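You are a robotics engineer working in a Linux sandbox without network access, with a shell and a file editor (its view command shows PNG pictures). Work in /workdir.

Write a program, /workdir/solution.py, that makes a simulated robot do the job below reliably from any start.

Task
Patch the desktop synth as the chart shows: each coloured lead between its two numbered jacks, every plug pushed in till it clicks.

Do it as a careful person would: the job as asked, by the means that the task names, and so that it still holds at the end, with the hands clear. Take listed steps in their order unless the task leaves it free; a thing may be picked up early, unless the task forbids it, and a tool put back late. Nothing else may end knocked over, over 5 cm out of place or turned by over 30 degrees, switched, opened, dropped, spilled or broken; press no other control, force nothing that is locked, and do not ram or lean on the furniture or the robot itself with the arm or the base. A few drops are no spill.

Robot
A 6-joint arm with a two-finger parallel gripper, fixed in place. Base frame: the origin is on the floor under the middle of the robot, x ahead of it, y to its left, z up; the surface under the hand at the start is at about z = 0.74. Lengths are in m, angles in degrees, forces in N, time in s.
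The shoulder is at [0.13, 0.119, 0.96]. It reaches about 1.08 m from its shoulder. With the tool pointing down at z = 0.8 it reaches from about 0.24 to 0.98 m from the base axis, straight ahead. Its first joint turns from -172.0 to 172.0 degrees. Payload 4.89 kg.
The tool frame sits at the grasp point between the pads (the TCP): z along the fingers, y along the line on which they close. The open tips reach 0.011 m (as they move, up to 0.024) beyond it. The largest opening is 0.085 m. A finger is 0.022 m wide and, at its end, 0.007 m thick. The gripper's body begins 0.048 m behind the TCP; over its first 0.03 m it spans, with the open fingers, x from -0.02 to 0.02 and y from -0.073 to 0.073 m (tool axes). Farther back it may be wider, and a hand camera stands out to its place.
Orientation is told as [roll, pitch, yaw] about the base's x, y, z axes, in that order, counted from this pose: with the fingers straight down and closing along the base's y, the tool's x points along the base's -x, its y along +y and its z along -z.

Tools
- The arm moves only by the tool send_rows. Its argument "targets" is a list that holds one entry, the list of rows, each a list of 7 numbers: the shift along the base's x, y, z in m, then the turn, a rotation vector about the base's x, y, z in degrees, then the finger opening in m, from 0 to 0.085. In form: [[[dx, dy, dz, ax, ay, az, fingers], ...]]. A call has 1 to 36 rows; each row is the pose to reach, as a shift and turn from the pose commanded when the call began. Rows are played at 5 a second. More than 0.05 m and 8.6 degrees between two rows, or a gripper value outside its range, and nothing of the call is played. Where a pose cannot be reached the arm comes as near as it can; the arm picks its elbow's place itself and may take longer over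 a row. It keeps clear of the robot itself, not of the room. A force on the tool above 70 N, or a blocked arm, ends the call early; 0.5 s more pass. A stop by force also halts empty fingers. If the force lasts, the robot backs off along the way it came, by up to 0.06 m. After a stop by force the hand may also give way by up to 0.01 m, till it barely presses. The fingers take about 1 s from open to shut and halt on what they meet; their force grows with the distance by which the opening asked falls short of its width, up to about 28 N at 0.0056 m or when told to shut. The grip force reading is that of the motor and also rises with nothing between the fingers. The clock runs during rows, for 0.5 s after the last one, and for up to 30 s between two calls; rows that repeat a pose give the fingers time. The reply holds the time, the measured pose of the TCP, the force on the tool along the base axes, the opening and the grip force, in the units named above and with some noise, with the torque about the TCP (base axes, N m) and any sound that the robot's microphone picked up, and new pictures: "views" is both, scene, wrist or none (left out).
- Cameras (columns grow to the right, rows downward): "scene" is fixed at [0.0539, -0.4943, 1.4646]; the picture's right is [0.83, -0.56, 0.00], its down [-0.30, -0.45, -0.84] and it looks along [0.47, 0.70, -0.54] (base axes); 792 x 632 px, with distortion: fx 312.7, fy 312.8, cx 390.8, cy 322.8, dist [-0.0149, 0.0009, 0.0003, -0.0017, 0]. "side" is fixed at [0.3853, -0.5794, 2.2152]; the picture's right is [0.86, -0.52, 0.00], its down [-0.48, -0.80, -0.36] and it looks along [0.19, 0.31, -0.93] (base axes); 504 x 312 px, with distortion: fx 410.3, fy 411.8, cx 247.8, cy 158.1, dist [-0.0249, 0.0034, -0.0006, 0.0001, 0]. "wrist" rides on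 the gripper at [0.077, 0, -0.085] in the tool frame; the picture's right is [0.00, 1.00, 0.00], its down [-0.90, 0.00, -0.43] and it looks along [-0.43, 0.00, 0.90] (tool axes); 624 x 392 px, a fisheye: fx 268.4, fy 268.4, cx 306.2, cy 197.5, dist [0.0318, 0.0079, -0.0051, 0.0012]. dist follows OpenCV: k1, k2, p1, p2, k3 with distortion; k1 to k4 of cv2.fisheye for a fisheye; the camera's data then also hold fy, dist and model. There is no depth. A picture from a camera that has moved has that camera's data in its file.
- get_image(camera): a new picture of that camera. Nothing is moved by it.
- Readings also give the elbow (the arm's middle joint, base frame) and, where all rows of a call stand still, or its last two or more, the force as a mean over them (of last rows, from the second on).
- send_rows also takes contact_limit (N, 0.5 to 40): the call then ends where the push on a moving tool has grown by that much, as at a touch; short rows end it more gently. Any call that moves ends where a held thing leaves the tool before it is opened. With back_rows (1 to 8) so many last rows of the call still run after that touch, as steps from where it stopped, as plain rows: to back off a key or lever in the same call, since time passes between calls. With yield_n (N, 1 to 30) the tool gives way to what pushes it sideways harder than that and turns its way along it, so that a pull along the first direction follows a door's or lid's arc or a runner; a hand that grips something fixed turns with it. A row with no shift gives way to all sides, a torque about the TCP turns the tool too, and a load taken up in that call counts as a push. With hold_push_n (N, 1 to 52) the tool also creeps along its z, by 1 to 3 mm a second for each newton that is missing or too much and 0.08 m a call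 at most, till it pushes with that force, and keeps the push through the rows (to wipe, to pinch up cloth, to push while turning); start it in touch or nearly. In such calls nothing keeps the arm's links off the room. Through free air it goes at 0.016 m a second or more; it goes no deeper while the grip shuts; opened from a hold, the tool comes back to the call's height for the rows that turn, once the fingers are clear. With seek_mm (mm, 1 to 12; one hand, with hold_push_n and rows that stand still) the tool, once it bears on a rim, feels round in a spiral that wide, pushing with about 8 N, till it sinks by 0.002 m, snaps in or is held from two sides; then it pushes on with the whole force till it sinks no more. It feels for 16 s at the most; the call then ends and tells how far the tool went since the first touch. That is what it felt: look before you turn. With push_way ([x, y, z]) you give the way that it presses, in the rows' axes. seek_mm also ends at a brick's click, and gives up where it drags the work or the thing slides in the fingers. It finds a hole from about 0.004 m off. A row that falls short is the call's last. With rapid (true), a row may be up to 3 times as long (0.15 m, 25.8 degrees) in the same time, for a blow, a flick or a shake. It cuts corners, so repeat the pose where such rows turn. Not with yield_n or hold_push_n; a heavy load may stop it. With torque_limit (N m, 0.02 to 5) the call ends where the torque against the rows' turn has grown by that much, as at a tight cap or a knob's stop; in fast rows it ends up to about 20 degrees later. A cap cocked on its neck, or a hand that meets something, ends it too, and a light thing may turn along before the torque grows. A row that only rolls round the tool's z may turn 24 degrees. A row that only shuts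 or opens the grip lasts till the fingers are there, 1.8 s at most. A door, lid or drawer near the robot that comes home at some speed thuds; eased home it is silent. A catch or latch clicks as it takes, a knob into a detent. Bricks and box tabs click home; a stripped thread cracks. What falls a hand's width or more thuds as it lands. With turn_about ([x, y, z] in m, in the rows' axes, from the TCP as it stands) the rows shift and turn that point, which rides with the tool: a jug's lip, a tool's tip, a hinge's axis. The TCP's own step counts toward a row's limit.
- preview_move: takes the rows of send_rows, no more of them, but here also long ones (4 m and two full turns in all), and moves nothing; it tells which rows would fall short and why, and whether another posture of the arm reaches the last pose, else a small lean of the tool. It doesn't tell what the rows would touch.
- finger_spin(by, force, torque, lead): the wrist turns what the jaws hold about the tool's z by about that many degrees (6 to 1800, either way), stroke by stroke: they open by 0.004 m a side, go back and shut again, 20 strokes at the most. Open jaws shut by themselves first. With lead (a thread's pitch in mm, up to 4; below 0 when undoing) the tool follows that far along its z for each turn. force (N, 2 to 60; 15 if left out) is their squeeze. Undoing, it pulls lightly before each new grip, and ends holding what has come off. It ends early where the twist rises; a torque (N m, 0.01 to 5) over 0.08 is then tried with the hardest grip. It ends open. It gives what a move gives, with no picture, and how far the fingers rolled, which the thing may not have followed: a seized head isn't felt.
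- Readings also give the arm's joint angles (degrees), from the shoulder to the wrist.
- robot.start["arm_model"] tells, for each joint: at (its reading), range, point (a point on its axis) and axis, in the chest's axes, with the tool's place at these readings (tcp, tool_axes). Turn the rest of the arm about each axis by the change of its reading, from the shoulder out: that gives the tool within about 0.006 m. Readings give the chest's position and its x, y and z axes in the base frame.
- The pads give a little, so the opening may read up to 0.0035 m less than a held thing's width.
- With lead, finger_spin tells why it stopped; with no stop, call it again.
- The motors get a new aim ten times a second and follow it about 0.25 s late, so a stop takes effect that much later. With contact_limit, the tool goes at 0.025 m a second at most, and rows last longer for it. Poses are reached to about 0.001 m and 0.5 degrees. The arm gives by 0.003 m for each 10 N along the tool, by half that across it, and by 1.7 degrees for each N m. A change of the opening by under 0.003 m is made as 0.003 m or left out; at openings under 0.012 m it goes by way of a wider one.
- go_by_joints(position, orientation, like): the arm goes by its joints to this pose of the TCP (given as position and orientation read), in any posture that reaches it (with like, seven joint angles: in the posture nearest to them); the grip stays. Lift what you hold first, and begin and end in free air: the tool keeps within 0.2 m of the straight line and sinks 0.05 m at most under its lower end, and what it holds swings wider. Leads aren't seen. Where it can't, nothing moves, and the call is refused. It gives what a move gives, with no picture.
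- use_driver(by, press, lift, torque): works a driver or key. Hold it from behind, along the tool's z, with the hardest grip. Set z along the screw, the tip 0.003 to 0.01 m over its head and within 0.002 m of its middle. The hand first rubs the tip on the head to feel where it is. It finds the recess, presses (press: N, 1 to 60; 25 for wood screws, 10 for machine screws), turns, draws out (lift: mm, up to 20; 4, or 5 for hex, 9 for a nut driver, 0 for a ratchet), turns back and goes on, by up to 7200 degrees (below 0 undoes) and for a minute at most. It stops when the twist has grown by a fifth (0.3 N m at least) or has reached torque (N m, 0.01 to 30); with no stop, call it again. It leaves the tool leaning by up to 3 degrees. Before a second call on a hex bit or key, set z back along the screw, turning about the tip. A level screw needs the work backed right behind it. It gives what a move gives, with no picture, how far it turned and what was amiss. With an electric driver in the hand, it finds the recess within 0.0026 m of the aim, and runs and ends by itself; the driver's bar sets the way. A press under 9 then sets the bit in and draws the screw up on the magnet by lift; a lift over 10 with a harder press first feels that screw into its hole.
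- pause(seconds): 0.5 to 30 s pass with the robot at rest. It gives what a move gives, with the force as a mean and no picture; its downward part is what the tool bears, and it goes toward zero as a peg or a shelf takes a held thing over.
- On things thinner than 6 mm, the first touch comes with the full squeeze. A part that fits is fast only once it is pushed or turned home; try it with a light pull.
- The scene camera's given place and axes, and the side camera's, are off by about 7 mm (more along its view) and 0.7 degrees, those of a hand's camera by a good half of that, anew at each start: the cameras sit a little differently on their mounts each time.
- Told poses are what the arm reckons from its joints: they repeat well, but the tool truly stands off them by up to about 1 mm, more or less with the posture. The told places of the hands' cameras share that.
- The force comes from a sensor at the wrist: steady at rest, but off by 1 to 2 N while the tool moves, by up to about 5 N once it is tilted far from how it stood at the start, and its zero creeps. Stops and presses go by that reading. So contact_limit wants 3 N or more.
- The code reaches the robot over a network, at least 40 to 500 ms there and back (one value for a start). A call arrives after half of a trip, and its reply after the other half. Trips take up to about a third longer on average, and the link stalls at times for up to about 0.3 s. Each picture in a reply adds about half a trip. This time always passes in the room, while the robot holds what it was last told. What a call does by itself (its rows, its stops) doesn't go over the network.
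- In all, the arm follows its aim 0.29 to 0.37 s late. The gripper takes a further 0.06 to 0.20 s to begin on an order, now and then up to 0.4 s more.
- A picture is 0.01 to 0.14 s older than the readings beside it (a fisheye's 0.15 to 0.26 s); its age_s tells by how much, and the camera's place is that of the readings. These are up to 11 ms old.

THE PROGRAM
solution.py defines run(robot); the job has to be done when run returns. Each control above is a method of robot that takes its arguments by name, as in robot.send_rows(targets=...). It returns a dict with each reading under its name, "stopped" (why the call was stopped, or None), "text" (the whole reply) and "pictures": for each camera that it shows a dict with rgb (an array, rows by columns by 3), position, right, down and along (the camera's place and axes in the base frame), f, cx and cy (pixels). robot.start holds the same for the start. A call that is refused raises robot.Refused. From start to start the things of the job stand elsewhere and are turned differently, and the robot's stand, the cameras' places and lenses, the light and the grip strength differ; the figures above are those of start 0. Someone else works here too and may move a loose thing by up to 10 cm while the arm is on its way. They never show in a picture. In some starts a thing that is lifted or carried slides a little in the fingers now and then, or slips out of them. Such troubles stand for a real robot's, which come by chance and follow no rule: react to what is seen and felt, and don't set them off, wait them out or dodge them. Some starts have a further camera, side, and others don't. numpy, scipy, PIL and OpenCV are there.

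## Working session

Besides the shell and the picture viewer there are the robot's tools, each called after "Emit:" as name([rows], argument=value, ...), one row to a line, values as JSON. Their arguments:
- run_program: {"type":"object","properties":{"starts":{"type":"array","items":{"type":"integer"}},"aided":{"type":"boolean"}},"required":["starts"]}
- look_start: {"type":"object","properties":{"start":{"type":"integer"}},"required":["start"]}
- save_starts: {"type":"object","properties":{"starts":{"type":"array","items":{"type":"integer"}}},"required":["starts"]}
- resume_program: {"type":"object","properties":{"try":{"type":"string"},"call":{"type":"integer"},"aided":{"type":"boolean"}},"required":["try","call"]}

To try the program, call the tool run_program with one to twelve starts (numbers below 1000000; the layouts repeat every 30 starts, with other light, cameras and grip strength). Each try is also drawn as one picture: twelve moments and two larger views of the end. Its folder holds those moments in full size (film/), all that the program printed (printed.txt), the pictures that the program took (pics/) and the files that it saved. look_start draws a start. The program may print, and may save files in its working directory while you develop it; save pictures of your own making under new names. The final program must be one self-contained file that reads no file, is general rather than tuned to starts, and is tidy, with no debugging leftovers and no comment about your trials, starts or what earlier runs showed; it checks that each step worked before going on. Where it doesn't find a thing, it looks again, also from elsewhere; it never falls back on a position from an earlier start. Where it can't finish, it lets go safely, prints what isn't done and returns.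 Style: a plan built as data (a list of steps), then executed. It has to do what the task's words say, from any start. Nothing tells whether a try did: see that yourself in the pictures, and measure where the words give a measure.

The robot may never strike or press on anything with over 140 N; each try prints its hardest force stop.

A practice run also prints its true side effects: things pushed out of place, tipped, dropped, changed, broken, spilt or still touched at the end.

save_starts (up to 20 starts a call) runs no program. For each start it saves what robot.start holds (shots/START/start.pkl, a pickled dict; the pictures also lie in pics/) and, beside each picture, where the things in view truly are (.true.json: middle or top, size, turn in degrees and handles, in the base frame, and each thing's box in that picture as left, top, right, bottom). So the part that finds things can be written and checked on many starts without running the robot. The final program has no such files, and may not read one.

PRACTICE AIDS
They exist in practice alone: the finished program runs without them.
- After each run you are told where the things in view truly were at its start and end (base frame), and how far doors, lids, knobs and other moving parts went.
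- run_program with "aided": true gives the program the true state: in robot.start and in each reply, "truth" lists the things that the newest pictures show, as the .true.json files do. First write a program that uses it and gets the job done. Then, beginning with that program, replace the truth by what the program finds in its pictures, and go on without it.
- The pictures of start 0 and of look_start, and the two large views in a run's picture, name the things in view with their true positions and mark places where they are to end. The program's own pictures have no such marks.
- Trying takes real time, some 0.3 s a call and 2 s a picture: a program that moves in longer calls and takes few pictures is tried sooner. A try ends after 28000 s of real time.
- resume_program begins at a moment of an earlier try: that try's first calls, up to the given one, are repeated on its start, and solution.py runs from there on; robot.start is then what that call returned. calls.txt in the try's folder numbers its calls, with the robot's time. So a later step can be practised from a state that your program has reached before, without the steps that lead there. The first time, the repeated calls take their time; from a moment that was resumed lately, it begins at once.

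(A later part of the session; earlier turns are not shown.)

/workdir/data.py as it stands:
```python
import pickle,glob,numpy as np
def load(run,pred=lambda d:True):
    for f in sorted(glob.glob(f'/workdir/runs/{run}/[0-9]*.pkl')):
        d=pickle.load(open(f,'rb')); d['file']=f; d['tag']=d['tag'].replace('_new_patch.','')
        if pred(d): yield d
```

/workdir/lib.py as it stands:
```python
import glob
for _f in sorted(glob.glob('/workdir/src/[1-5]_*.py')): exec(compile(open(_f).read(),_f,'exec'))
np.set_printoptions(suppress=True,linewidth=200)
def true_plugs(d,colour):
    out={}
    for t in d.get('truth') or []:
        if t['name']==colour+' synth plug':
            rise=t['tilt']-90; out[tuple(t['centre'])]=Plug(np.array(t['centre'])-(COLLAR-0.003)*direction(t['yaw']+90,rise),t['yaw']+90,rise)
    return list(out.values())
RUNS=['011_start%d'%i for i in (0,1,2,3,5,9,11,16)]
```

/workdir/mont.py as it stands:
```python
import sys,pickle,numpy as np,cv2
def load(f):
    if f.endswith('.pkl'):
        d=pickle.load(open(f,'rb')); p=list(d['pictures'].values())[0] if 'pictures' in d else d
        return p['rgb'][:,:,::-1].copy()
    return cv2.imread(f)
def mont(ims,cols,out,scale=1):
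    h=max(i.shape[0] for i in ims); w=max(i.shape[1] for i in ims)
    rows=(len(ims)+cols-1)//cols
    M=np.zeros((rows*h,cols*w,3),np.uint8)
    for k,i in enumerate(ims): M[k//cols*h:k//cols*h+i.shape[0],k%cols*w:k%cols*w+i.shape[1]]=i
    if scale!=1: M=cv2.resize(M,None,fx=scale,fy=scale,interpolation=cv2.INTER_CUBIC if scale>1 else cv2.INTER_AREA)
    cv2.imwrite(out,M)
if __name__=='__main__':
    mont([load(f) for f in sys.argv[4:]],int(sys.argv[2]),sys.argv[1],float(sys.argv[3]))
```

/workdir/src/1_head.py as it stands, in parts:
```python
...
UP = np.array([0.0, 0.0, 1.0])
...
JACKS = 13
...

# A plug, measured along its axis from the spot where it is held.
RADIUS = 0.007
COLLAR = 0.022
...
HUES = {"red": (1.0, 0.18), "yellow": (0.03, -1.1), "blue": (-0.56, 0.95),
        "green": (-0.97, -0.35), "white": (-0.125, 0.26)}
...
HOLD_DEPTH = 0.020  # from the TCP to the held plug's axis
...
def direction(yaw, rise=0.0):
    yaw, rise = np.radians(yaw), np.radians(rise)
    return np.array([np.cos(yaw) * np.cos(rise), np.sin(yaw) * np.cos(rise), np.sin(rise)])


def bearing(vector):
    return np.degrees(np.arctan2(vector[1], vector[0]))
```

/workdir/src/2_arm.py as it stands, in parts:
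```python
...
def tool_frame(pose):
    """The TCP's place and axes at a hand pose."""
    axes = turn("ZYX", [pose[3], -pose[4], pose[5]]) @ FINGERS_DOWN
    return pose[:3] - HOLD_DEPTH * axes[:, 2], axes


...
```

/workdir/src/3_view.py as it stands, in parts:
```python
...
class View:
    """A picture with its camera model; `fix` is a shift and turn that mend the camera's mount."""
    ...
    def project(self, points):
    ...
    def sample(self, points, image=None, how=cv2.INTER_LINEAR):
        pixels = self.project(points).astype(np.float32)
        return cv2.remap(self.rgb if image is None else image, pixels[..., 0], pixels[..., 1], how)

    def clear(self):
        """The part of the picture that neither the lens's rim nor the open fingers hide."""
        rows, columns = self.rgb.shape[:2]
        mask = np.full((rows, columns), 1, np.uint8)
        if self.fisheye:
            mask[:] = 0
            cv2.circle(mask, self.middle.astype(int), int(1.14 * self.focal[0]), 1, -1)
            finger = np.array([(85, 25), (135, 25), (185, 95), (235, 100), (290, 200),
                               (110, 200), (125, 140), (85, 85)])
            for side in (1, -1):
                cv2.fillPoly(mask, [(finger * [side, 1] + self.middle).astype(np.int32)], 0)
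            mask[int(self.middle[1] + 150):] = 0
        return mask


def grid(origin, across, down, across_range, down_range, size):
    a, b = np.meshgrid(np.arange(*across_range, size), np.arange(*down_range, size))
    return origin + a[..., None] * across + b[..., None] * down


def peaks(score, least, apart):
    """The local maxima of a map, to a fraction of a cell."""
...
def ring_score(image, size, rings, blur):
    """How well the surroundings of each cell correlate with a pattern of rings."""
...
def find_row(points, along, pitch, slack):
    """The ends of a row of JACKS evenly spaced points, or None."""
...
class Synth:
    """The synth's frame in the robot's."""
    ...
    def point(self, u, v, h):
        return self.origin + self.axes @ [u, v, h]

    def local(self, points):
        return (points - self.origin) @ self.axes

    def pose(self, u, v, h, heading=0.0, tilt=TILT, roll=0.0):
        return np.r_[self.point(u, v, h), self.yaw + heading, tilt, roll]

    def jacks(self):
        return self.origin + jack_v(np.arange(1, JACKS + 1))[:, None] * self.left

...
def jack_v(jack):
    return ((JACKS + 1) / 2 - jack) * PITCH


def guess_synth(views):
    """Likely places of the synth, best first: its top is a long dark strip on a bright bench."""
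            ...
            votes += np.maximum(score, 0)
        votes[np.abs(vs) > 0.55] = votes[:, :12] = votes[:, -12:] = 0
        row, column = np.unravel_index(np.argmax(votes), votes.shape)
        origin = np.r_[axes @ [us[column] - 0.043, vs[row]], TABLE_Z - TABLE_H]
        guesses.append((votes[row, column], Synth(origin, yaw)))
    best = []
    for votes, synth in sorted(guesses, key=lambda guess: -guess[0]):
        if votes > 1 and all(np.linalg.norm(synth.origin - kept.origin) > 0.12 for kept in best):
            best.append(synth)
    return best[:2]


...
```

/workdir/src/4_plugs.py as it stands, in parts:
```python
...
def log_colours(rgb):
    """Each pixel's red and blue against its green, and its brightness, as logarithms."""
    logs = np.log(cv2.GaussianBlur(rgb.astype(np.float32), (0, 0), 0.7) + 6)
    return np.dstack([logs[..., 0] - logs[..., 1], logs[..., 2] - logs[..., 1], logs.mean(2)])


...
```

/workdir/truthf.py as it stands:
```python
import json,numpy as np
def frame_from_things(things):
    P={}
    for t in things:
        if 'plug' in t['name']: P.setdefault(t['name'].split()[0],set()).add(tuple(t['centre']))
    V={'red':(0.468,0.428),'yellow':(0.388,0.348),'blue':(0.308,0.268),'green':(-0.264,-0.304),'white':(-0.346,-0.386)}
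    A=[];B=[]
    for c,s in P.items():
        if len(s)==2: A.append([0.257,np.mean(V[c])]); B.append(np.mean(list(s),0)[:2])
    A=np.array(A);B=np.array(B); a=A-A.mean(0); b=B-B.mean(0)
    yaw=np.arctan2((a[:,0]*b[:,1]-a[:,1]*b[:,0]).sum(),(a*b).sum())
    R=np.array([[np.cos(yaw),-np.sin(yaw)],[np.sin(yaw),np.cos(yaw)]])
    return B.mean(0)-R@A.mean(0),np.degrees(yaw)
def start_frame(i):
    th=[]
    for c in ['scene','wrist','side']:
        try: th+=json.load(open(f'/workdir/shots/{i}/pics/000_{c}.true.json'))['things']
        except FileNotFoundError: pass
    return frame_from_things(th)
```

```bash
cd /workdir; cat > t_reach.py <<'EOF'
from lib import *
from data import load
import re
def w1(pose):
    tcp,axes=tool_frame(pose)
    wrist=tcp-0.242*axes[:,2]-np.array([0.06,0,0.96])
    r=np.hypot(*wrist[:2])
    q1=bearing(wrist)-np.degrees(np.arcsin(min(0.1333/r,1)))
    n=direction(q1+90); a=np.cross(n,axes[:,2]); a/=np.linalg.norm(a)
    w=wrist-0.1333*n+0.0997*a
    return np.linalg.norm(w),r,q1,w@direction(q1),w[2]
if __name__=='__main__':
  for run in RUNS:
    d=next(load(run,lambda d:'chart' in d['tag'])); sy=Synth(*d['synth'])
    seen=set()
    for l in open(f'runs/{run}/log.txt'):
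        if 'SHORT' in l:
            m=re.search(r'\[([^\]]*)\] (\S+) (\S+) (\S+) F',l); p=np.array(m.group(1).split(),float)/1000
            k=tuple((p*30).round())
            if k in seen: continue
            seen.add(k)
            print(run,l.split()[0],p,np.round(w1(sy.pose(*p,*map(float,m.group(2,3,4)))),3))
    mn=min((w1(np.r_[d['position']+HOLD_DEPTH*Rotation.from_euler('xyz',d['orientation'],degrees=True).apply(-UP),Rotation.from_euler('xyz',d['orientation'],degrees=True).as_euler('ZYX',degrees=True)*[1,-1,1]])[0],d['joint angles']) for d in load(run))
    print('   min',mn)
EOF
python3 t_reach.py
```

```text
011_start0 140 [ 0.2385 -0.3026  0.3358] [  0.817   0.81  -46.978   0.7     0.421]
011_start0 180 [ 0.2607 -0.3412  0.1504] [  0.817   0.887 -45.539   0.777   0.252]
011_start0 187 [ 0.2384 -0.384   0.2311] [  0.817   0.862 -50.655   0.753   0.317]
   min (np.float64(0.22550842498988066), [-39.5, 16.8, 0.0, 148.4, 175.0, 93.1, 16.8])
011_start1 158 [ 0.2374 -0.3037  0.3534] [  0.817   0.8   -54.3     0.689   0.439]
011_start1 206 [ 0.2652 -0.3527  0.1512] [  0.817   0.887 -52.074   0.777   0.251]
011_start1 213 [ 0.237  -0.3859  0.2351] [  0.818   0.861 -57.412   0.752   0.322]
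   min (np.float64(0.17139849086948353), [-40.8, -8.1, 0.0, 156.3, 154.3, 84.7, -41.7])
011_start2 141 [ 0.2541 -0.3172  0.1497] [  0.817   0.888 -48.747   0.778   0.251]
011_start2 148 [ 0.2364 -0.3036  0.2974] [  0.817   0.831 -51.436   0.722   0.383]
011_start2 162 [-0.1055 -0.2145  0.0283] [  0.476   0.573 -69.795   0.457   0.13 ]
011_start2 166 [-0.1057 -0.2184  0.0244] [  0.482   0.58  -69.449   0.465   0.127]
011_start2 167 [-0.1051 -0.2235  0.0151] [  0.49    0.59  -69.019   0.475   0.119]
   min (np.float64(0.2146187101012367), [-34.3, -0.3, 0.0, 150.0, 156.6, 85.5, -35.5])
011_start3 128 [ 0.2418 -0.3122  0.1493] [  0.817   0.888 -44.215   0.778   0.251]
011_start3 136 [ 0.2357 -0.3041  0.2791] [  0.817   0.841 -46.215   0.731   0.364]
011_start3 170 [ 0.2409 -0.3141  0.1502] [  0.817   0.887 -44.344   0.778   0.251]
011_start3 178 [ 0.235  -0.3865  0.1498] [  0.817   0.891 -50.009   0.782   0.235]
   min (np.float64(0.26170974065230584), [-37.5, 19.1, 0.0, 143.0, 171.6, 93.4, 20.4])
011_start5 14 [0.2366 0.4676 0.3897] [0.817 0.777 9.475 0.667 0.473]
011_start5 120 [ 0.2084 -0.2806  0.1414] [  0.817   0.89  -42.002   0.781   0.243]
011_start5 128 [ 0.2331 -0.3026  0.1489] [  0.817   0.891 -43.683   0.782   0.236]
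011_start5 160 [ 0.2017 -0.2904  0.1401] [  0.816   0.889 -42.849   0.78    0.241]
011_start5 167 [ 0.2056 -0.3101  0.1007] [  0.816   0.901 -44.594   0.791   0.201]
011_start5 178 [ 0.2044 -0.318   0.105 ] [  0.816   0.9   -45.607   0.79    0.203]
011_start5 195 [ 0.2052 -0.3333  0.0795] [  0.816   0.907 -47.332   0.797   0.175]
   min (np.float64(0.3283679977663897), [-34.8, 23.7, 0.0, 132.9, 165.6, 94.1, 23.8])
   min (np.float64(0.20863309459292012), [-16.4, -19.9, 0.0, 150.9, 141.8, 106.1, 4.9])
   min (np.float64(0.19709466229710276), [-86.3, 14.6, 0.0, 152.5, 176.1, 93.6, 21.5])
011_start16 41 [-0.11    0.0198 -0.0064] [  0.151   0.258 -50.479   0.121   0.09 ]
   min (np.float64(0.15090043315095314), [-50.7, -13.9, 0.0, 159.3, 149.5, 86.7, 15.1])
```

```bash
cd /workdir; cat > t_reach2.py <<'EOF'
from t_reach import *
from truthf import start_frame
import pickle
F=[]
for i in range(30):
    o,yaw=start_frame(i); F.append(Synth(np.r_[o,0.8],yaw))
pickle.dump([(s.origin,s.yaw) for s in F],open('frames.pkl','wb'))
def sl(p):
    l=w1(p)[0]; return min(0.817-l,l-0.151)
for i,s in enumerate(F):
    row=[f'{i:2d} {s.origin[:2].round(2)} {s.yaw:5.1f}']
    for name,a in [('white',(0.235,-0.346,-0.038)),('white2',(0.235,-0.386,-0.038)),('hov',(0.235,-0.346,0.042))]:
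        row.append(name+' '+' '.join(f'{sl(s.pose(*a,0,t,0))*1000:4.0f}' for t in (10,15,20)))
    row.append('ins '+f'{min(sl(s.pose(-0.07,jack_v(j),0,0,10,0)) for j in range(1,14))*1000:4.0f}')
    row.append('ins20 '+f'{min(sl(s.pose(-0.07,jack_v(j),0,0,20,0)) for j in range(8,14))*1000:4.0f}')
    row.append('free '+' '.join(f'{sl(s.pose(-0.11,jack_v(j)-0.18,-0.053,-65,10,0))*1000:4.0f}' for j in (1,4,5)))
    row.append('L '+f'{sl(s.pose(-0.11,jack_v(1)+0.18,-0.053,65,10,0))*1000:4.0f}')
    print(' | '.join(row))
EOF
python3 t_reach2.py
```

```text
 0 [ 0.51 -0.19]   0.0 | white   89  106  122 | white2   63   79   95 | hov   79   97  115 | ins   75 | ins20  104 | free   72  123  145 | L   84
 1 [ 0.43 -0.26]   1.0 | white   94  109  123 | white2   64   78   92 | hov   84  100  115 | ins    2 | ins20  106 | free   39  118  147 | L  -30
 2 [ 0.48 -0.26]   1.2 | white   63   79   93 | white2   34   49   63 | hov   54   70   86 | ins   45 | ins20  132 | free   77  148  175 | L   17
 3 [ 0.55 -0.2 ]  -1.1 | white   59   76   93 | white2   33   50   66 | hov   50   68   85 | ins  113 | ins20  136 | free  110  157  177 | L  120
 4 [ 0.54 -0.21]   0.0 | white   52   69   85 | white2   25   42   57 | hov   43   60   78 | ins  105 | ins20  142 | free  110  162  184 | L  103
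 5 [ 0.6  -0.21]  -0.1 | white    7   25   41 | white2  -18   -1   15 | hov   -2   17   35 | ins  165 | ins20  190 | free  167  212  231 | L  164
 6 [ 0.58 -0.15]   0.1 | white   58   76   93 | white2   35   52   69 | hov   49   68   86 | ins  145 | ins20  142 | free  130  165  181 | L  168
 7 [ 0.53 -0.24]   2.7 | white   31   47   62 | white2    3   18   33 | hov   22   39   55 | ins   91 | ins20  163 | free  117  181  206 | L   67
 8 [ 0.5  -0.24]   1.6 | white   61   77   92 | white2   32   48   62 | hov   51   68   84 | ins   57 | ins20  133 | free   83  150  176 | L   37
 9 [ 0.43 -0.13]   0.5 | white  190  206  223 | white2  162  179  194 | hov  178  196  213 | ins  -10 | ins20    2 | free  -37   16   39 | L   37
10 [ 0.45 -0.21]   0.3 | white  125  141  157 | white2   97  112  127 | hov  115  132  148 | ins   11 | ins20   68 | free   17   83  109 | L   13
11 [ 0.35 -0.33] -45.1 | white  198  217  235 | white2  176  195  212 | hov  186  207  226 | ins   58 | ins20   14 | free   31   36   46 | L  170
12 [ 0.42 -0.3 ]  -0.3 | white   73   88  102 | white2   42   56   69 | hov   64   79   94 | ins    7 | ins20  131 | free   58  142  171 | L  -44
13 [ 0.53 -0.31]   1.6 | white   -7    8   23 | white2  -37  -22   -7 | hov  -16    0   16 | ins  103 | ins20  204 | free  149  221  248 | L   57
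14 [ 0.54 -0.2 ]   0.3 | white   56   73   90 | white2   30   47   62 | hov   47   65   82 | ins  104 | ins20  137 | free  107  158  179 | L  105
15 [ 0.5  -0.16]  -0.3 | white  119  136  152 | white2   93  109  125 | hov  108  127  144 | ins   63 | ins20   74 | free   49   95  115 | L   88
16 [ 0.44 -0.11]   0.7 | white  199  216  233 | white2  173  190  205 | hov  188  206  224 | ins   -2 | ins20   -7 | free  -35    8   29 | L   60
17 [ 0.55 -0.19]   0.2 | white   61   79   95 | white2   36   52   68 | hov   52   70   88 | ins  109 | ins20  133 | free  106  154  174 | L  115
18 [ 0.46 -0.24]   0.0 | white   93  108  123 | white2   64   79   93 | hov   83   99  116 | ins   27 | ins20  102 | free   48  117  144 | L   13
19 [ 0.44 -0.2 ]   0.2 | white  135  152  167 | white2  107  122  137 | hov  125  142  158 | ins    0 | ins20   58 | free    5   72   98 | L    4
20 [ 0.44 -0.29]  -2.1 | white   79   95  109 | white2   50   64   78 | hov   70   86  101 | ins   21 | ins20  118 | free   56  132  160 | L  -10
21 [ 0.59 -0.16]   1.6 | white   41   59   76 | white2   17   34   50 | hov   32   51   69 | ins  152 | ins20  158 | free  142  181  198 | L  165
22 [ 0.44 -0.19]   0.5 | white  145  161  176 | white2  116  132  147 | hov  134  151  168 | ins   -1 | ins20   48 | free   -3   62   88 | L    9
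23 [ 0.44 -0.14]   2.8 | white  171  188  204 | white2  144  160  175 | hov  160  178  195 | ins   -4 | ins20   21 | free  -23   35   59 | L   27
24 [ 0.46 -0.14]   0.0 | white  160  178  194 | white2  134  151  167 | hov  150  168  185 | ins   25 | ins20   31 | free    3   49   70 | L   65
25 [ 0.45 -0.31]   1.0 | white   45   60   74 | white2   15   29   42 | hov   36   52   66 | ins   34 | ins20  157 | free   88  170  199 | L  -20
26 [ 0.5 -0.2]  -0.4 | white   93  110  126 | white2   66   83   98 | hov   83  101  118 | ins   67 | ins20   99 | free   65  119  141 | L   75
27 [ 0.5  -0.15]   0.3 | white  126  144  160 | white2  100  117  133 | hov  116  134  152 | ins   61 | ins20   67 | free   44   87  107 | L   92
28 [ 0.54 -0.3 ]  -2.8 | white    3   19   34 | white2  -25   -9    6 | hov   -6   11   27 | ins  120 | ins20  191 | free  148  211  235 | L   93
29 [ 0.45 -0.24]  -0.7 | white  101  117  132 | white2   72   87  102 | hov   91  108  124 | ins   21 | ins20   93 | free   39  109  135 | L    9
```

```bash
cd /workdir; cat > t_ortho.py <<'EOF'
from lib import *
from data import load
from mont import mont
ims=[]
for run in RUNS:
    d=next(load(run,lambda d:'search' in d['tag'])); sy=Synth(*d['synth']); v=View(d['pictures']['wrist'],d['fix'])
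    im=v.rgb[:,:,::-1].copy()
    for vv,h,col in ((0.55,-0.06,(255,0,0)),(0.55,0.08,(0,0,255)),(0.495,-0.045,(0,255,0))):
        P=v.project(np.array([sy.point(u,vv,h) for u in np.arange(0.1,0.4,0.01)]))
        cv2.polylines(im,[P.astype(np.int32)],False,col,1)
    cv2.putText(im,run[4:]+str(sy.origin.round(2)),(150,380),0,0.6,(255,255,255),2)
    ims.append(im)
mont(ims,3,'v/a.png',1)
EOF
python3 t_ortho.py
```

```text
(no output)
```

View /workdir/v/a.png

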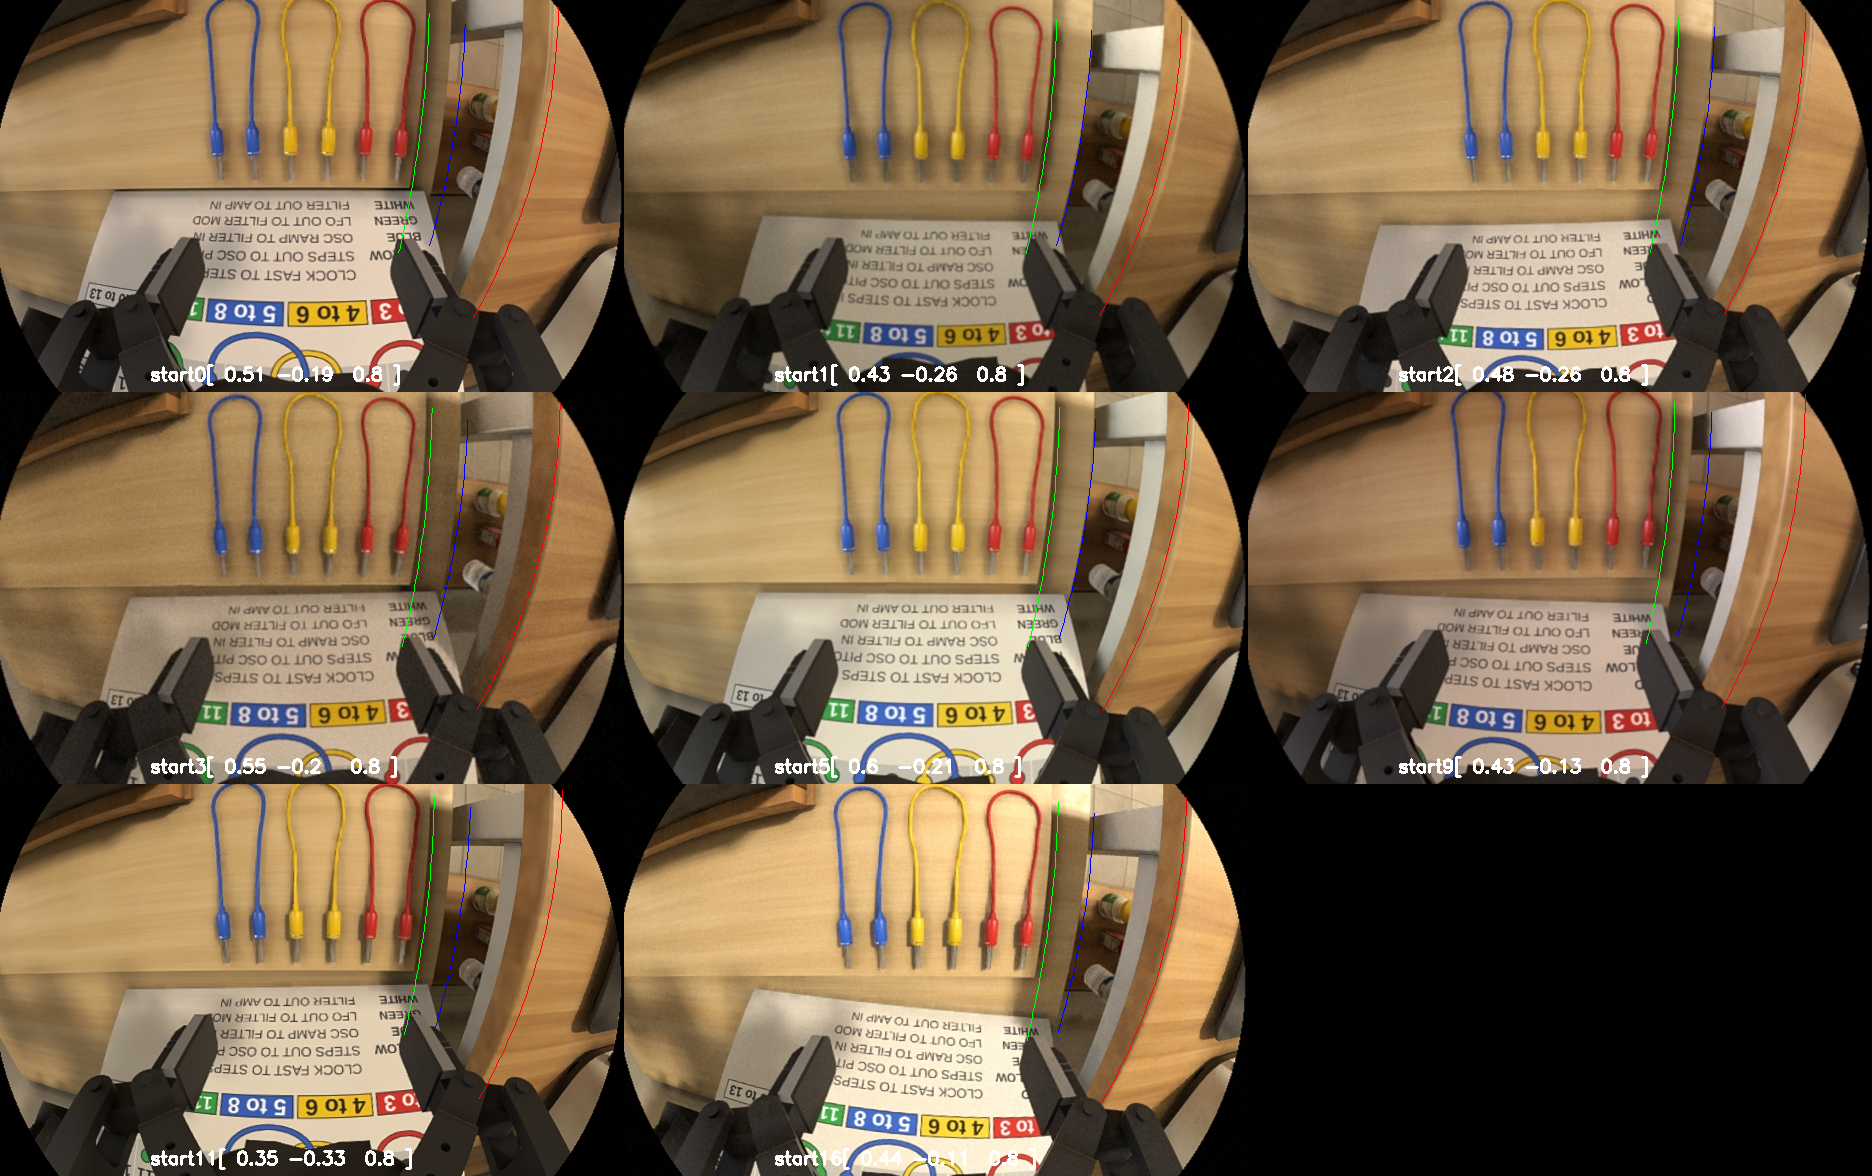

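```bash
cd /workdir; sed -n 7,24p runs/011_start9/log.txt | cut -c1-210; python3 -c "
from data import *
from mont import mont
from lib import RUNS
ims=[next(load(r,lambda d:'chart' in d['tag']))['pictures']['wrist']['rgb'][100:300,110:500,::-1].copy() for r in RUNS]
mont(ims,3,'v/a.png',1.6)
"
```

```text
6 t=16.7 pick._search.look  [249.9 360.3 139.9] 0.1 0.1 0.2 F [-0.3  0.3  0. ] w 0.0852     PIC
   true red [(array([234., 470., -38.]), 0, 0), (array([235., 430., -38.]), 1, 0)]
7 t=19.2 pick.look  [279.6 470.   30.3] 0.2 -0.4 -0.2 F [-0.5 -2.8  4.8] w 0.0852 STOP stopped in row 9: the force on the tool passed its limit at 70 N (the     PIC
   true red [(array([234., 470., -38.]), 0, 0), (array([235., 430., -38.]), 1, 0)]
9 t=20.7 pick.look  [268.1 470.4  27.3] -0.6 3.2 1.9 F [ 0.   0.4 -1.2] w 0.05 STOP stopped in row 3: the force on the tool passed its limit at 70 N (the     PIC
   true red [(array([234., 470., -38.]), 0, 0), (array([235., 430., -38.]), 1, 0)]
10 t=23.7 pick cont [247.8 469.7  -8.1] -0.5 7.6 0.9 F [-0.6 -1.7 -1.8] w 0.0275 STOP stopped in row 5: the force on the tool changed by as much as was aske    
11 t=24.9 pick cont [247.5 469.2  -8.5] -0.4 7.9 0.5 F [ 0.2 -0.1 -1.3] w 0.0275 STOP stopped in row 3: the force on the tool changed by as much as was aske    red off [-13.2   1.1 -29.3] yaw 0 rise 0 
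12 t=26.0 pick  [247.6 469.2  -7.4] -0.5 7.9 0.5 F [-0.3 -0.1 -1.3] w 0.0275     
13 t=27.9 pick.grip  [247.6 469.2  -7.4] -0.4 7.9 0.5 F [-0.1  0.3 -0.9] w 0.0     PIC
14 t=30.0 pick.grip  [247.6 469.2  -7.4] -0.4 7.9 0.5 F [-0.1  0.4 -0.9] w 0.0281     
15 t=31.1 pick  [235.4 469.3  -6.8] -0.2 9.8 0.3 F [ 3.8 -5.3  0.2] w 0.0275     
16 t=33.9 pick._search.look  [250.3 360.5 139.9] 0.1 0.3 -0.3 F [-0.2  0.3  0.2] w 0.0852     PIC
   true red [(array([234., 470., -38.]), 0, 0), (array([235., 430., -38.]), 1, 0)]
17 t=36.7 pick.look  [279.9 472.   28.4] 0.3 0.3 1.6 F [-1.4 -0.6  9.7] w 0.0852     PIC
   true red [(array([234., 470., -38.]), 0, 0), (array([235., 430., -38.]), 1, 0)]
19 t=38.6 pick.look  [234.6 468.5  -9.9] -0.4 9.5 -0.1 F [ 1.8 -4.5  1.7] w 0.0284     PIC
   true red [(array([234., 470., -38.]), 0, 0), (array([235., 430., -38.]), 1, 0)]
```

View /workdir/v/a.png

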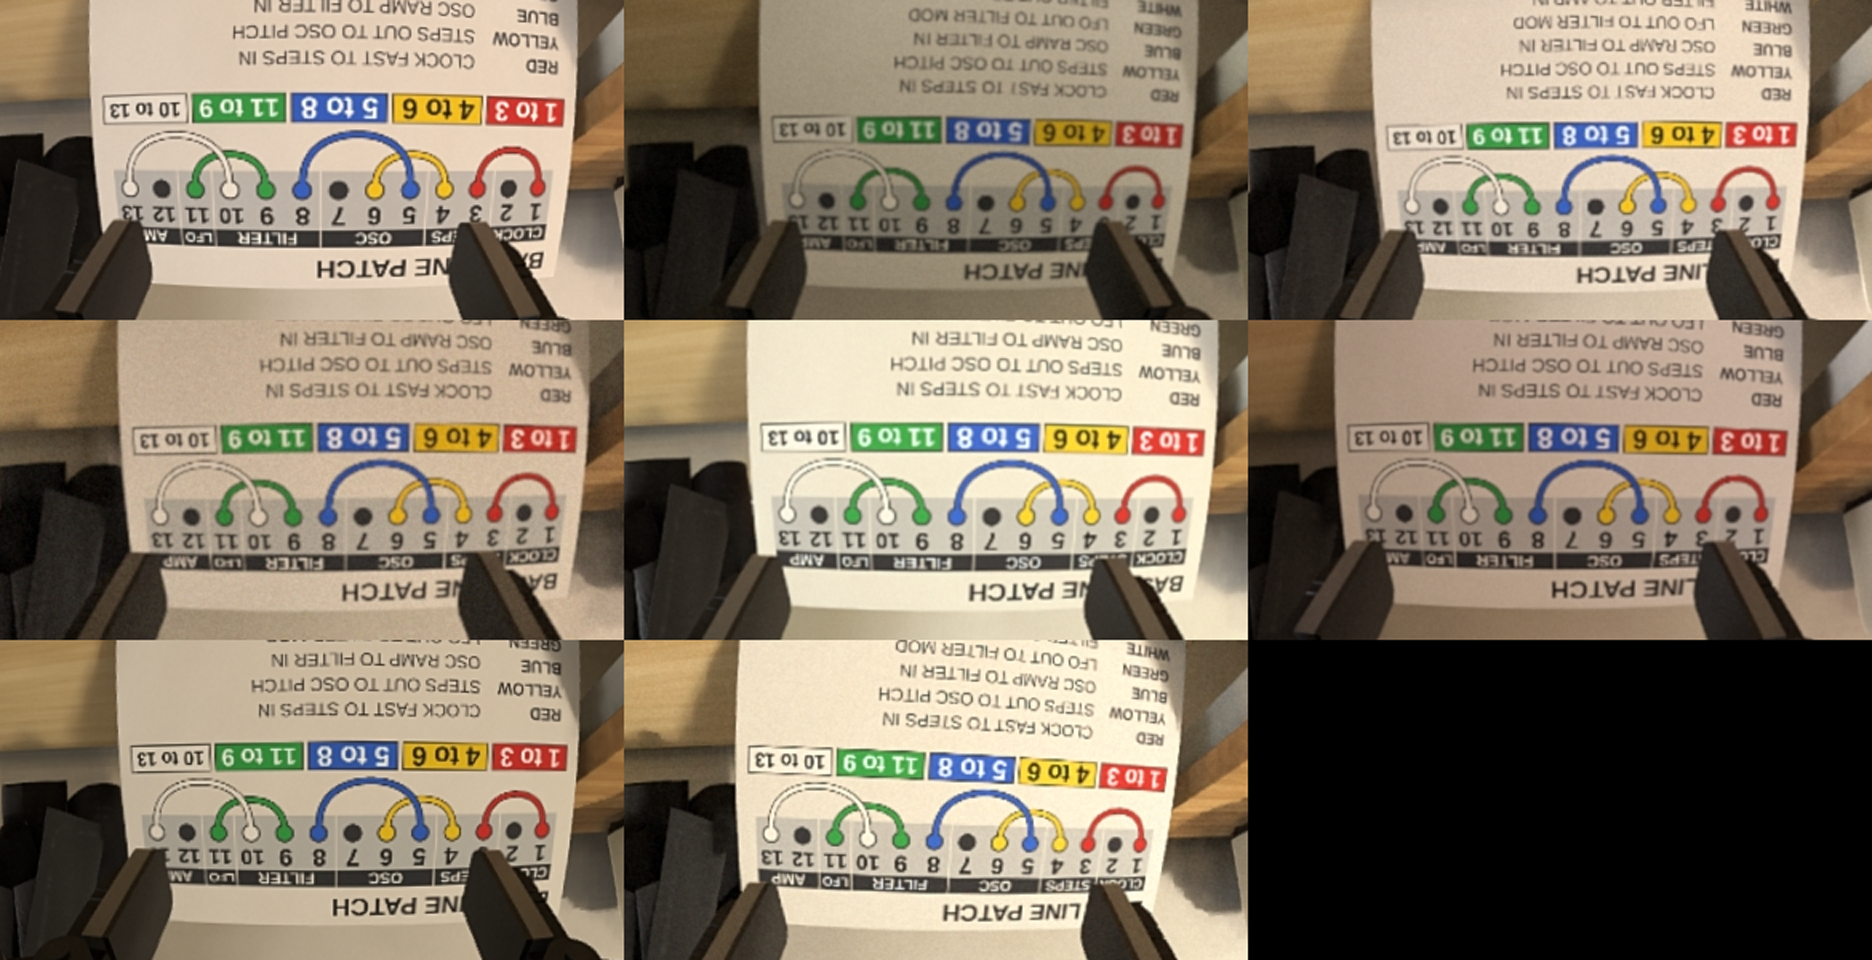

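```bash
cd /workdir; python3 - <<'EOF'
s=open('/workdir/src/3_view.py').read()
a=s.index('    def clear(self):'); b=s.index('def grid(')
s=s[:a]+'''    def clear(self):
        """The part of the picture that neither the lens's rim nor the hand hides."""
        row, column = np.indices(self.rgb.shape[:2]) - self.middle[::-1, None, None]
        hidden = (row > 20) | (np.hypot(row, column) > 1.14 * self.focal[0])
        return np.uint8(~(hidden & self.fisheye))


'''+s[b:]
s=s.replace("            best.append(synth)\n    return best[:2]","            best.append(synth); synth.votes=votes\n    return best[:2]")
open('/workdir/src/3_view.py','w').write(s)
EOF
cat > t_coarse2.py <<'EOF'
from lib import *
import pickle,time,sys
F=pickle.load(open('frames.pkl','rb'))
for i in range(int(sys.argv[1]),30,2):
    s=pickle.load(open(f'shots/{i}/start.pkl','rb')); T=Synth(*F[i])
    vs=[View(p) for p in s['pictures'].values()]
    t=time.time(); g=guess_synth(vs); t=time.time()-t
    g2=guess_synth([View(s['pictures']['wrist'])])
    f=lambda g:[((T.local(x.origin)[:2]*1000).round().tolist(),round(x.yaw-T.yaw),round(float(x.votes),1)) for x in g]
    print(i,len(vs),round(t,1),f(g),'| wrist',f(g2)[:1])
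EOF
(OMP_NUM_THREADS=1 python3 t_coarse2.py 0 > /tmp/c0 & OMP_NUM_THREADS=1 python3 t_coarse2.py 1 >/tmp/c1; wait); sort -n /tmp/c0 /tmp/c1
```

```text
0 3 1.0 [([-3.0, 4.0], 0, 11.4), ([-87.0, 612.0], -15, 1.2)] | wrist [([-3.0, -4.0], 0, 4.5)]
1 3 1.0 [([3.0, 5.0], -1, 2.0), ([174.0, 872.0], 20, 1.5)] | wrist []
2 3 1.0 [([-3.0, 2.0], -1, 8.0), ([-52.0, -616.0], -94, 1.5)] | wrist [([5.0, 2.0], -1, 3.8)]
3 3 1.0 [([-12.0, -9.0], 1, 8.2)] | wrist []
4 3 0.9 [([-8.0, 3.0], 0, 5.0), ([-87.0, 630.0], -12, 1.1)] | wrist []
5 3 0.9 [([-11.0, -0.0], 0, 7.8)] | wrist []
6 3 1.0 [([8.0, 19.0], 0, 8.2), ([-154.0, -352.0], -96, 1.3)] | wrist [([-41.0, -664.0], -90, 1.1)]
7 3 1.0 [([-3.0, 5.0], 0, 6.3), ([-177.0, -366.0], -96, 1.4)] | wrist []
8 3 1.0 [([4.0, 2.0], -2, 8.8)] | wrist [([4.0, 10.0], -2, 3.5)]
9 3 1.0 [([1.0, 4.0], -1, 5.2), ([-61.0, 579.0], -13, 1.3)] | wrist [([1.0, -5.0], 2, 1.2)]
10 3 1.0 [([-4.0, 4.0], 0, 7.1), ([-551.0, -132.0], -72, 1.3)] | wrist [([4.0, -4.0], 0, 2.7)]
11 3 1.1 [([7.0, 1.0], 0, 4.3), ([-270.0, -444.0], -12, 1.1)] | wrist [([-253.0, -450.0], -6, 1.2)]
12 3 1.0 [([-1.0, -2.0], 0, 11.8)] | wrist [([7.0, 6.0], 0, 3.7)]
13 3 1.0 [([5.0, -2.0], 1, 4.4)] | wrist []
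14 3 0.9 [([-16.0, 10.0], 0, 8.5), ([348.0, 98.0], -36, 1.0)] | wrist []
15 3 1.0 [([10.0, 15.0], 0, 7.9), ([-84.0, 601.0], -12, 1.3)] | wrist [([18.0, 7.0], 0, 3.1)]
16 3 1.0 [([-6.0, 3.0], -1, 8.4), ([110.0, 475.0], 83, 1.4)] | wrist [([-6.0, 3.0], -1, 1.9)]
17 3 1.0 [([3.0, 13.0], 0, 4.3), ([-68.0, 606.0], -18, 1.2)] | wrist []
18 3 1.0 [([-9.0, -2.0], 0, 10.7)] | wrist [([-1.0, -2.0], 0, 3.9)]
19 3 1.0 [([-1.0, -6.0], 0, 9.9)] | wrist [([-1.0, -6.0], 0, 4.5)]
20 3 1.1 [([7.0, -4.0], 2, 7.0), ([61.0, 470.0], 83, 1.1)] | wrist []
21 3 1.1 [([4.0, -15.0], -2, 4.3)] | wrist []
22 3 1.0 [([-8.0, 4.0], 0, 8.5), ([294.0, 686.0], 69, 1.2)] | wrist [([8.0, 4.0], 0, 4.5)]
23 3 1.0 [([6.0, 1.0], 0, 6.9)] | wrist [([-10.0, 1.0], 0, 1.6)]
24 3 0.9 [([-1.0, -6.0], 0, 11.6), ([-80.0, 557.0], -15, 1.3)] | wrist [([-1.0, 2.0], 0, 4.6)]
25 3 1.0 [([0.0, -3.0], -1, 7.4), ([-268.0, -121.0], -10, 1.1)] | wrist []
26 3 1.0 [([-10.0, -22.0], 0, 4.5), ([-15.0, -367.0], -96, 1.6)] | wrist [([-15.0, -367.0], -96, 1.6)]
27 3 1.1 [([2.0, 1.0], 0, 8.4), ([-69.0, 554.0], -12, 1.3)] | wrist [([2.0, 9.0], 0, 2.4)]
28 3 1.0 [([-1.0, 7.0], 0, 8.2), ([-60.0, 658.0], -12, 1.2)] | wrist [([-1.0, -1.0], 0, 3.6)]
29 3 1.0 [([-8.0, -2.0], 1, 10.1), ([-37.0, -268.0], -11, 1.2)] | wrist [([8.0, -10.0], 1, 2.9)]
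```

```bash
cd /workdir; cat > src/5_chart.py <<'EOF'
# ---------------------------------------------------------------- the chart

def name_dot(logs):
    """The lead that a dot stands for, from its log colours against the strip's; None if black."""
    colour = min(HUES, key=lambda name: np.linalg.norm(logs[:2] + HUES["white"] - HUES[name]))
    return None if colour == "white" and logs[2] < -0.3 else colour


def read_dots(view, synth):
    """Each lead's two jacks by the chart's row of coloured dots, or None."""
    size = 0.001
    for yaw in synth.yaw + np.array([0, -5, 5, -10, 10, -16, 16, -24, 24]):
        sheet = view.sample(grid(synth.point(*CHART_ROW), direction(yaw - 90), direction(yaw, 75),
                                 (-0.3, 0.3), (-0.1, 0.1), size))
        score = np.max([np.abs(ring_score(np.float32(layer), size, CHART_RINGS, size))
                        for layer in cv2.split(sheet)], axis=0)
        ends = find_row(peaks(score, 0.6, 11), np.array([1, 0]), CHART_PITCH / size, 0.35)
        if ends is None:
            continue
        column, row = np.linspace(*ends, 2 * JACKS - 1).round().astype(int).T
        logs = cv2.blur(log_colours(sheet), (3, 3))[row, column]
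        chart = {}
        for jack, dot in enumerate(logs[::2] - np.median(logs[1::2], axis=0), 1):
            chart.setdefault(name_dot(dot), []).append(jack)
        chart.pop(None, None)
        view.dbg=(yaw-synth.yaw,ends,(logs[::2] - np.median(logs[1::2], axis=0)).round(2),score[row[::2],column[::2]].round(2))
        if len(chart) == len(HUES) and all(len(jacks) == 2 for jacks in chart.values()):
            return chart
    return None


EOF
python3 - <<'EOF'
s=open('/workdir/src/1_head.py').read()
s=s.replace("\n# A plug, measured",'''
# The chart, which stands behind the board with a row of dots for the jacks.
CHART_ROW = (0.37, 0.29, 0.13)
CHART_PITCH = 0.025
CHART_RINGS = [(0.006, 1.0), (0.0105, 0.0)]

# A plug, measured''')
open('/workdir/src/1_head.py','w').write(s)
EOF
cat > t_chart.py <<'EOF'
from lib import *
from data import load
import time
for run in RUNS:
    d=next(load(run,lambda d:'chart' in d['tag'])); sy=Synth(*d['synth']); v=View(d['pictures']['wrist'],d['fix'])
    t=time.time(); c=read_dots(v,sy); print(run,round(time.time()-t,1),c)
    if hasattr(v,'dbg'): print('  ',v.dbg[0],np.round(v.dbg[1]).tolist(),v.dbg[3])
print(v.dbg[2].T)
EOF
python3 t_chart.py
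```

```text
011_start0 0.5 None
011_start1 0.6 None
011_start2 0.6 None
011_start3 0.1 {'red': [1, 3], 'yellow': [4, 6], 'blue': [5, 8], 'green': [9, 11], 'white': [10, 13]}
   0.0 [[122.0, 112.0], [423.0, 113.0]] [0.87 0.96 0.83 0.79 0.78 0.83 0.93 0.82 0.81 0.58 0.82 0.92 0.64]
011_start5 0.6 None
011_start9 0.6 None
011_start11 0.5 None
011_start16 0.5 NoneTraceback (most recent call last):
  File "/workdir/t_chart.py", line 8, in <module>
    print(v.dbg[2].T)
          ^^^^^
AttributeError: 'View' object has no attribute 'dbg'
```

```bash
cd /workdir; cat > t_chart2.py <<'EOF'
from lib import *
from data import load
from mont import mont
ims=[]
for run in RUNS[:2]+RUNS[-1:]:
    d=next(load(run,lambda d:'chart' in d['tag'])); synth=Synth(*d['synth']); view=View(d['pictures']['wrist'],d['fix'])
    yaw=synth.yaw; size=0.001
    sheet = view.sample(grid(synth.point(*CHART_ROW), direction(yaw - 90), direction(yaw, 75),(-0.3, 0.3), (-0.1, 0.1), size))
    score = np.max([np.abs(ring_score(np.float32(layer), size, CHART_RINGS, size)) for layer in cv2.split(sheet)], axis=0)
    im=sheet[:,:,::-1].copy()
    for p in peaks(score,0.5,11): cv2.circle(im,p.round().astype(int),1,(255,0,255) if score[int(p[1]+.5),int(p[0]+.5)]>0.6 else (255,255,0),-1)
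    ims+=[im[40:170,60:500]]
mont(ims,2,'v/a.png',2)
EOF
python3 t_chart2.py
```

```text
(no output)
```

View /workdir/v/a.png

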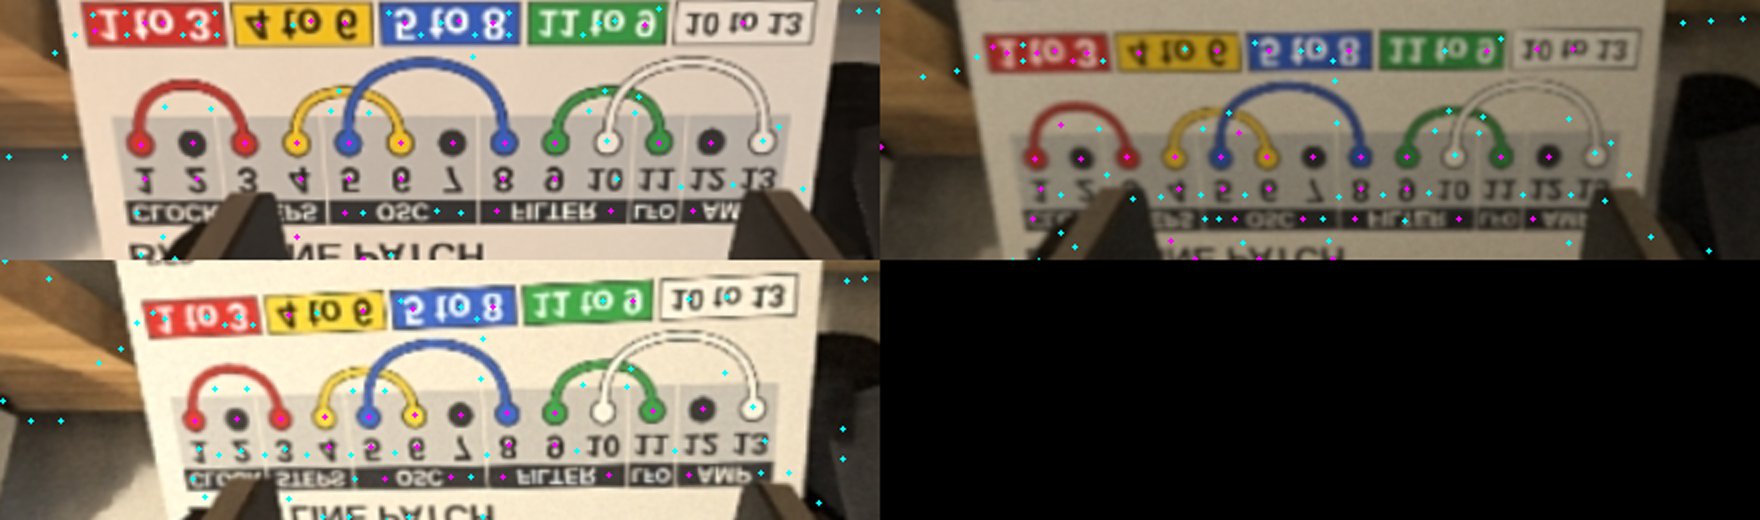

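```bash
cd /workdir; python3 - <<'EOF'
s=open('/workdir/src/1_head.py').read()
s=s.replace("CHART_RINGS = [(0.006, 1.0), (0.0105, 0.0)]","CHART_DOTS = ([(0.0062, 0.0), (0.0100, 1.0)], [(0.0053, 1.0), (0.0068, 0.0), (0.0095, 0.6)])")
open('/workdir/src/1_head.py','w').write(s)
s=open('/workdir/src/5_chart.py').read()
s=s.replace('''np.max([np.abs(ring_score(np.float32(layer), size, CHART_RINGS, size))
                        for layer in cv2.split(sheet)], axis=0)''','''np.max([ring_score(np.float32(layer), size, rings, size)
                        for layer in cv2.split(sheet) for rings in CHART_DOTS], axis=0)''').replace("peaks(score, 0.6, 11)","peaks(score, 0.55, 11)")
open('/workdir/src/5_chart.py','w').write(s)
EOF
python3 t_chart.py
```

```text
011_start0 0.1 {'red': [1, 3], 'yellow': [4, 6], 'blue': [5, 8], 'green': [9, 11], 'white': [10, 13]}
   0.0 [[130.0, 112.0], [441.0, 110.0]] [0.85 0.94 0.85 0.87 0.86 0.81 0.94 0.84 0.84 0.84 0.85 0.94 0.83]
011_start1 0.1 {'red': [1, 3], 'yellow': [4, 6], 'blue': [5, 8], 'green': [9, 11], 'white': [10, 13]}
   0.0 [[137.0, 119.0], [417.0, 117.0]] [0.89 0.97 0.89 0.9  0.82 0.87 0.98 0.84 0.88 0.87 0.87 0.96 0.89]
011_start2 0.1 {'red': [1, 3], 'yellow': [4, 6], 'blue': [5, 8], 'green': [9, 11], 'white': [10, 13]}
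   0.0 [[145.0, 119.0], [422.0, 120.0]] [0.89 0.94 0.9  0.87 0.85 0.83 0.89 0.82 0.81 0.66 0.84 0.97 0.84]
011_start3 0.1 {'red': [1, 3], 'yellow': [4, 6], 'blue': [5, 8], 'green': [9, 11], 'white': [10, 13]}
   0.0 [[122.0, 112.0], [423.0, 114.0]] [0.89 0.96 0.85 0.8  0.79 0.85 0.94 0.84 0.82 0.75 0.86 0.97 0.9 ]
011_start5 0.1 {'red': [1, 3], 'yellow': [4, 6], 'blue': [5, 8], 'green': [9, 11], 'white': [10, 13]}
   0.0 [[121.0, 113.0], [423.0, 114.0]] [0.88 0.96 0.88 0.9  0.88 0.86 0.96 0.86 0.87 0.85 0.88 0.98 0.87]
011_start9 1.0 None
011_start11 0.1 {'red': [1, 3], 'yellow': [4, 6], 'blue': [5, 8], 'green': [9, 11], 'white': [10, 13]}
   0.0 [[136.0, 114.0], [431.0, 115.0]] [0.86 0.97 0.82 0.8  0.85 0.75 0.9  0.76 0.82 0.66 0.87 0.96 0.88]
011_start16 0.2 {'red': [1, 3], 'yellow': [4, 6], 'blue': [5, 8], 'green': [9, 11], 'white': [10, 13]}
   -5.0 [[149.0, 117.0], [432.0, 117.0]] [0.87 0.98 0.9  0.83 0.76 0.79 0.87 0.82 0.79 0.71 0.83 0.99 0.81]
[[ 1.13  0.03  1.18  0.08 -0.46  0.08  0.02 -0.48 -0.88 -0.02 -0.92  0.01 -0.01]
 [-0.07  0.05 -0.05 -1.08  0.68 -1.12  0.03  0.69 -0.67  0.   -0.67  0.06 -0.  ]
 [-0.71 -1.05 -0.74 -0.27 -0.52 -0.29 -1.1  -0.54 -0.71  0.15 -0.75 -1.15  0.14]]
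```

```bash
cd /workdir; sed -i 's/for run in RUNS\[:2\]+RUNS\[-1:\]/for run in RUNS[5:7]/; s/np.max(\[np.abs(ring_score(np.float32(layer), size, CHART_RINGS, size)) for layer in cv2.split(sheet)\]/np.max([ring_score(np.float32(layer), size, r, size) for layer in cv2.split(sheet) for r in CHART_DOTS]/; s/peaks(score,0.5,11)/peaks(score,0.4,11)/; s/>0.6 else/>0.55 else/' t_chart2.py; python3 t_chart2.py
```

```text
(no output)
```

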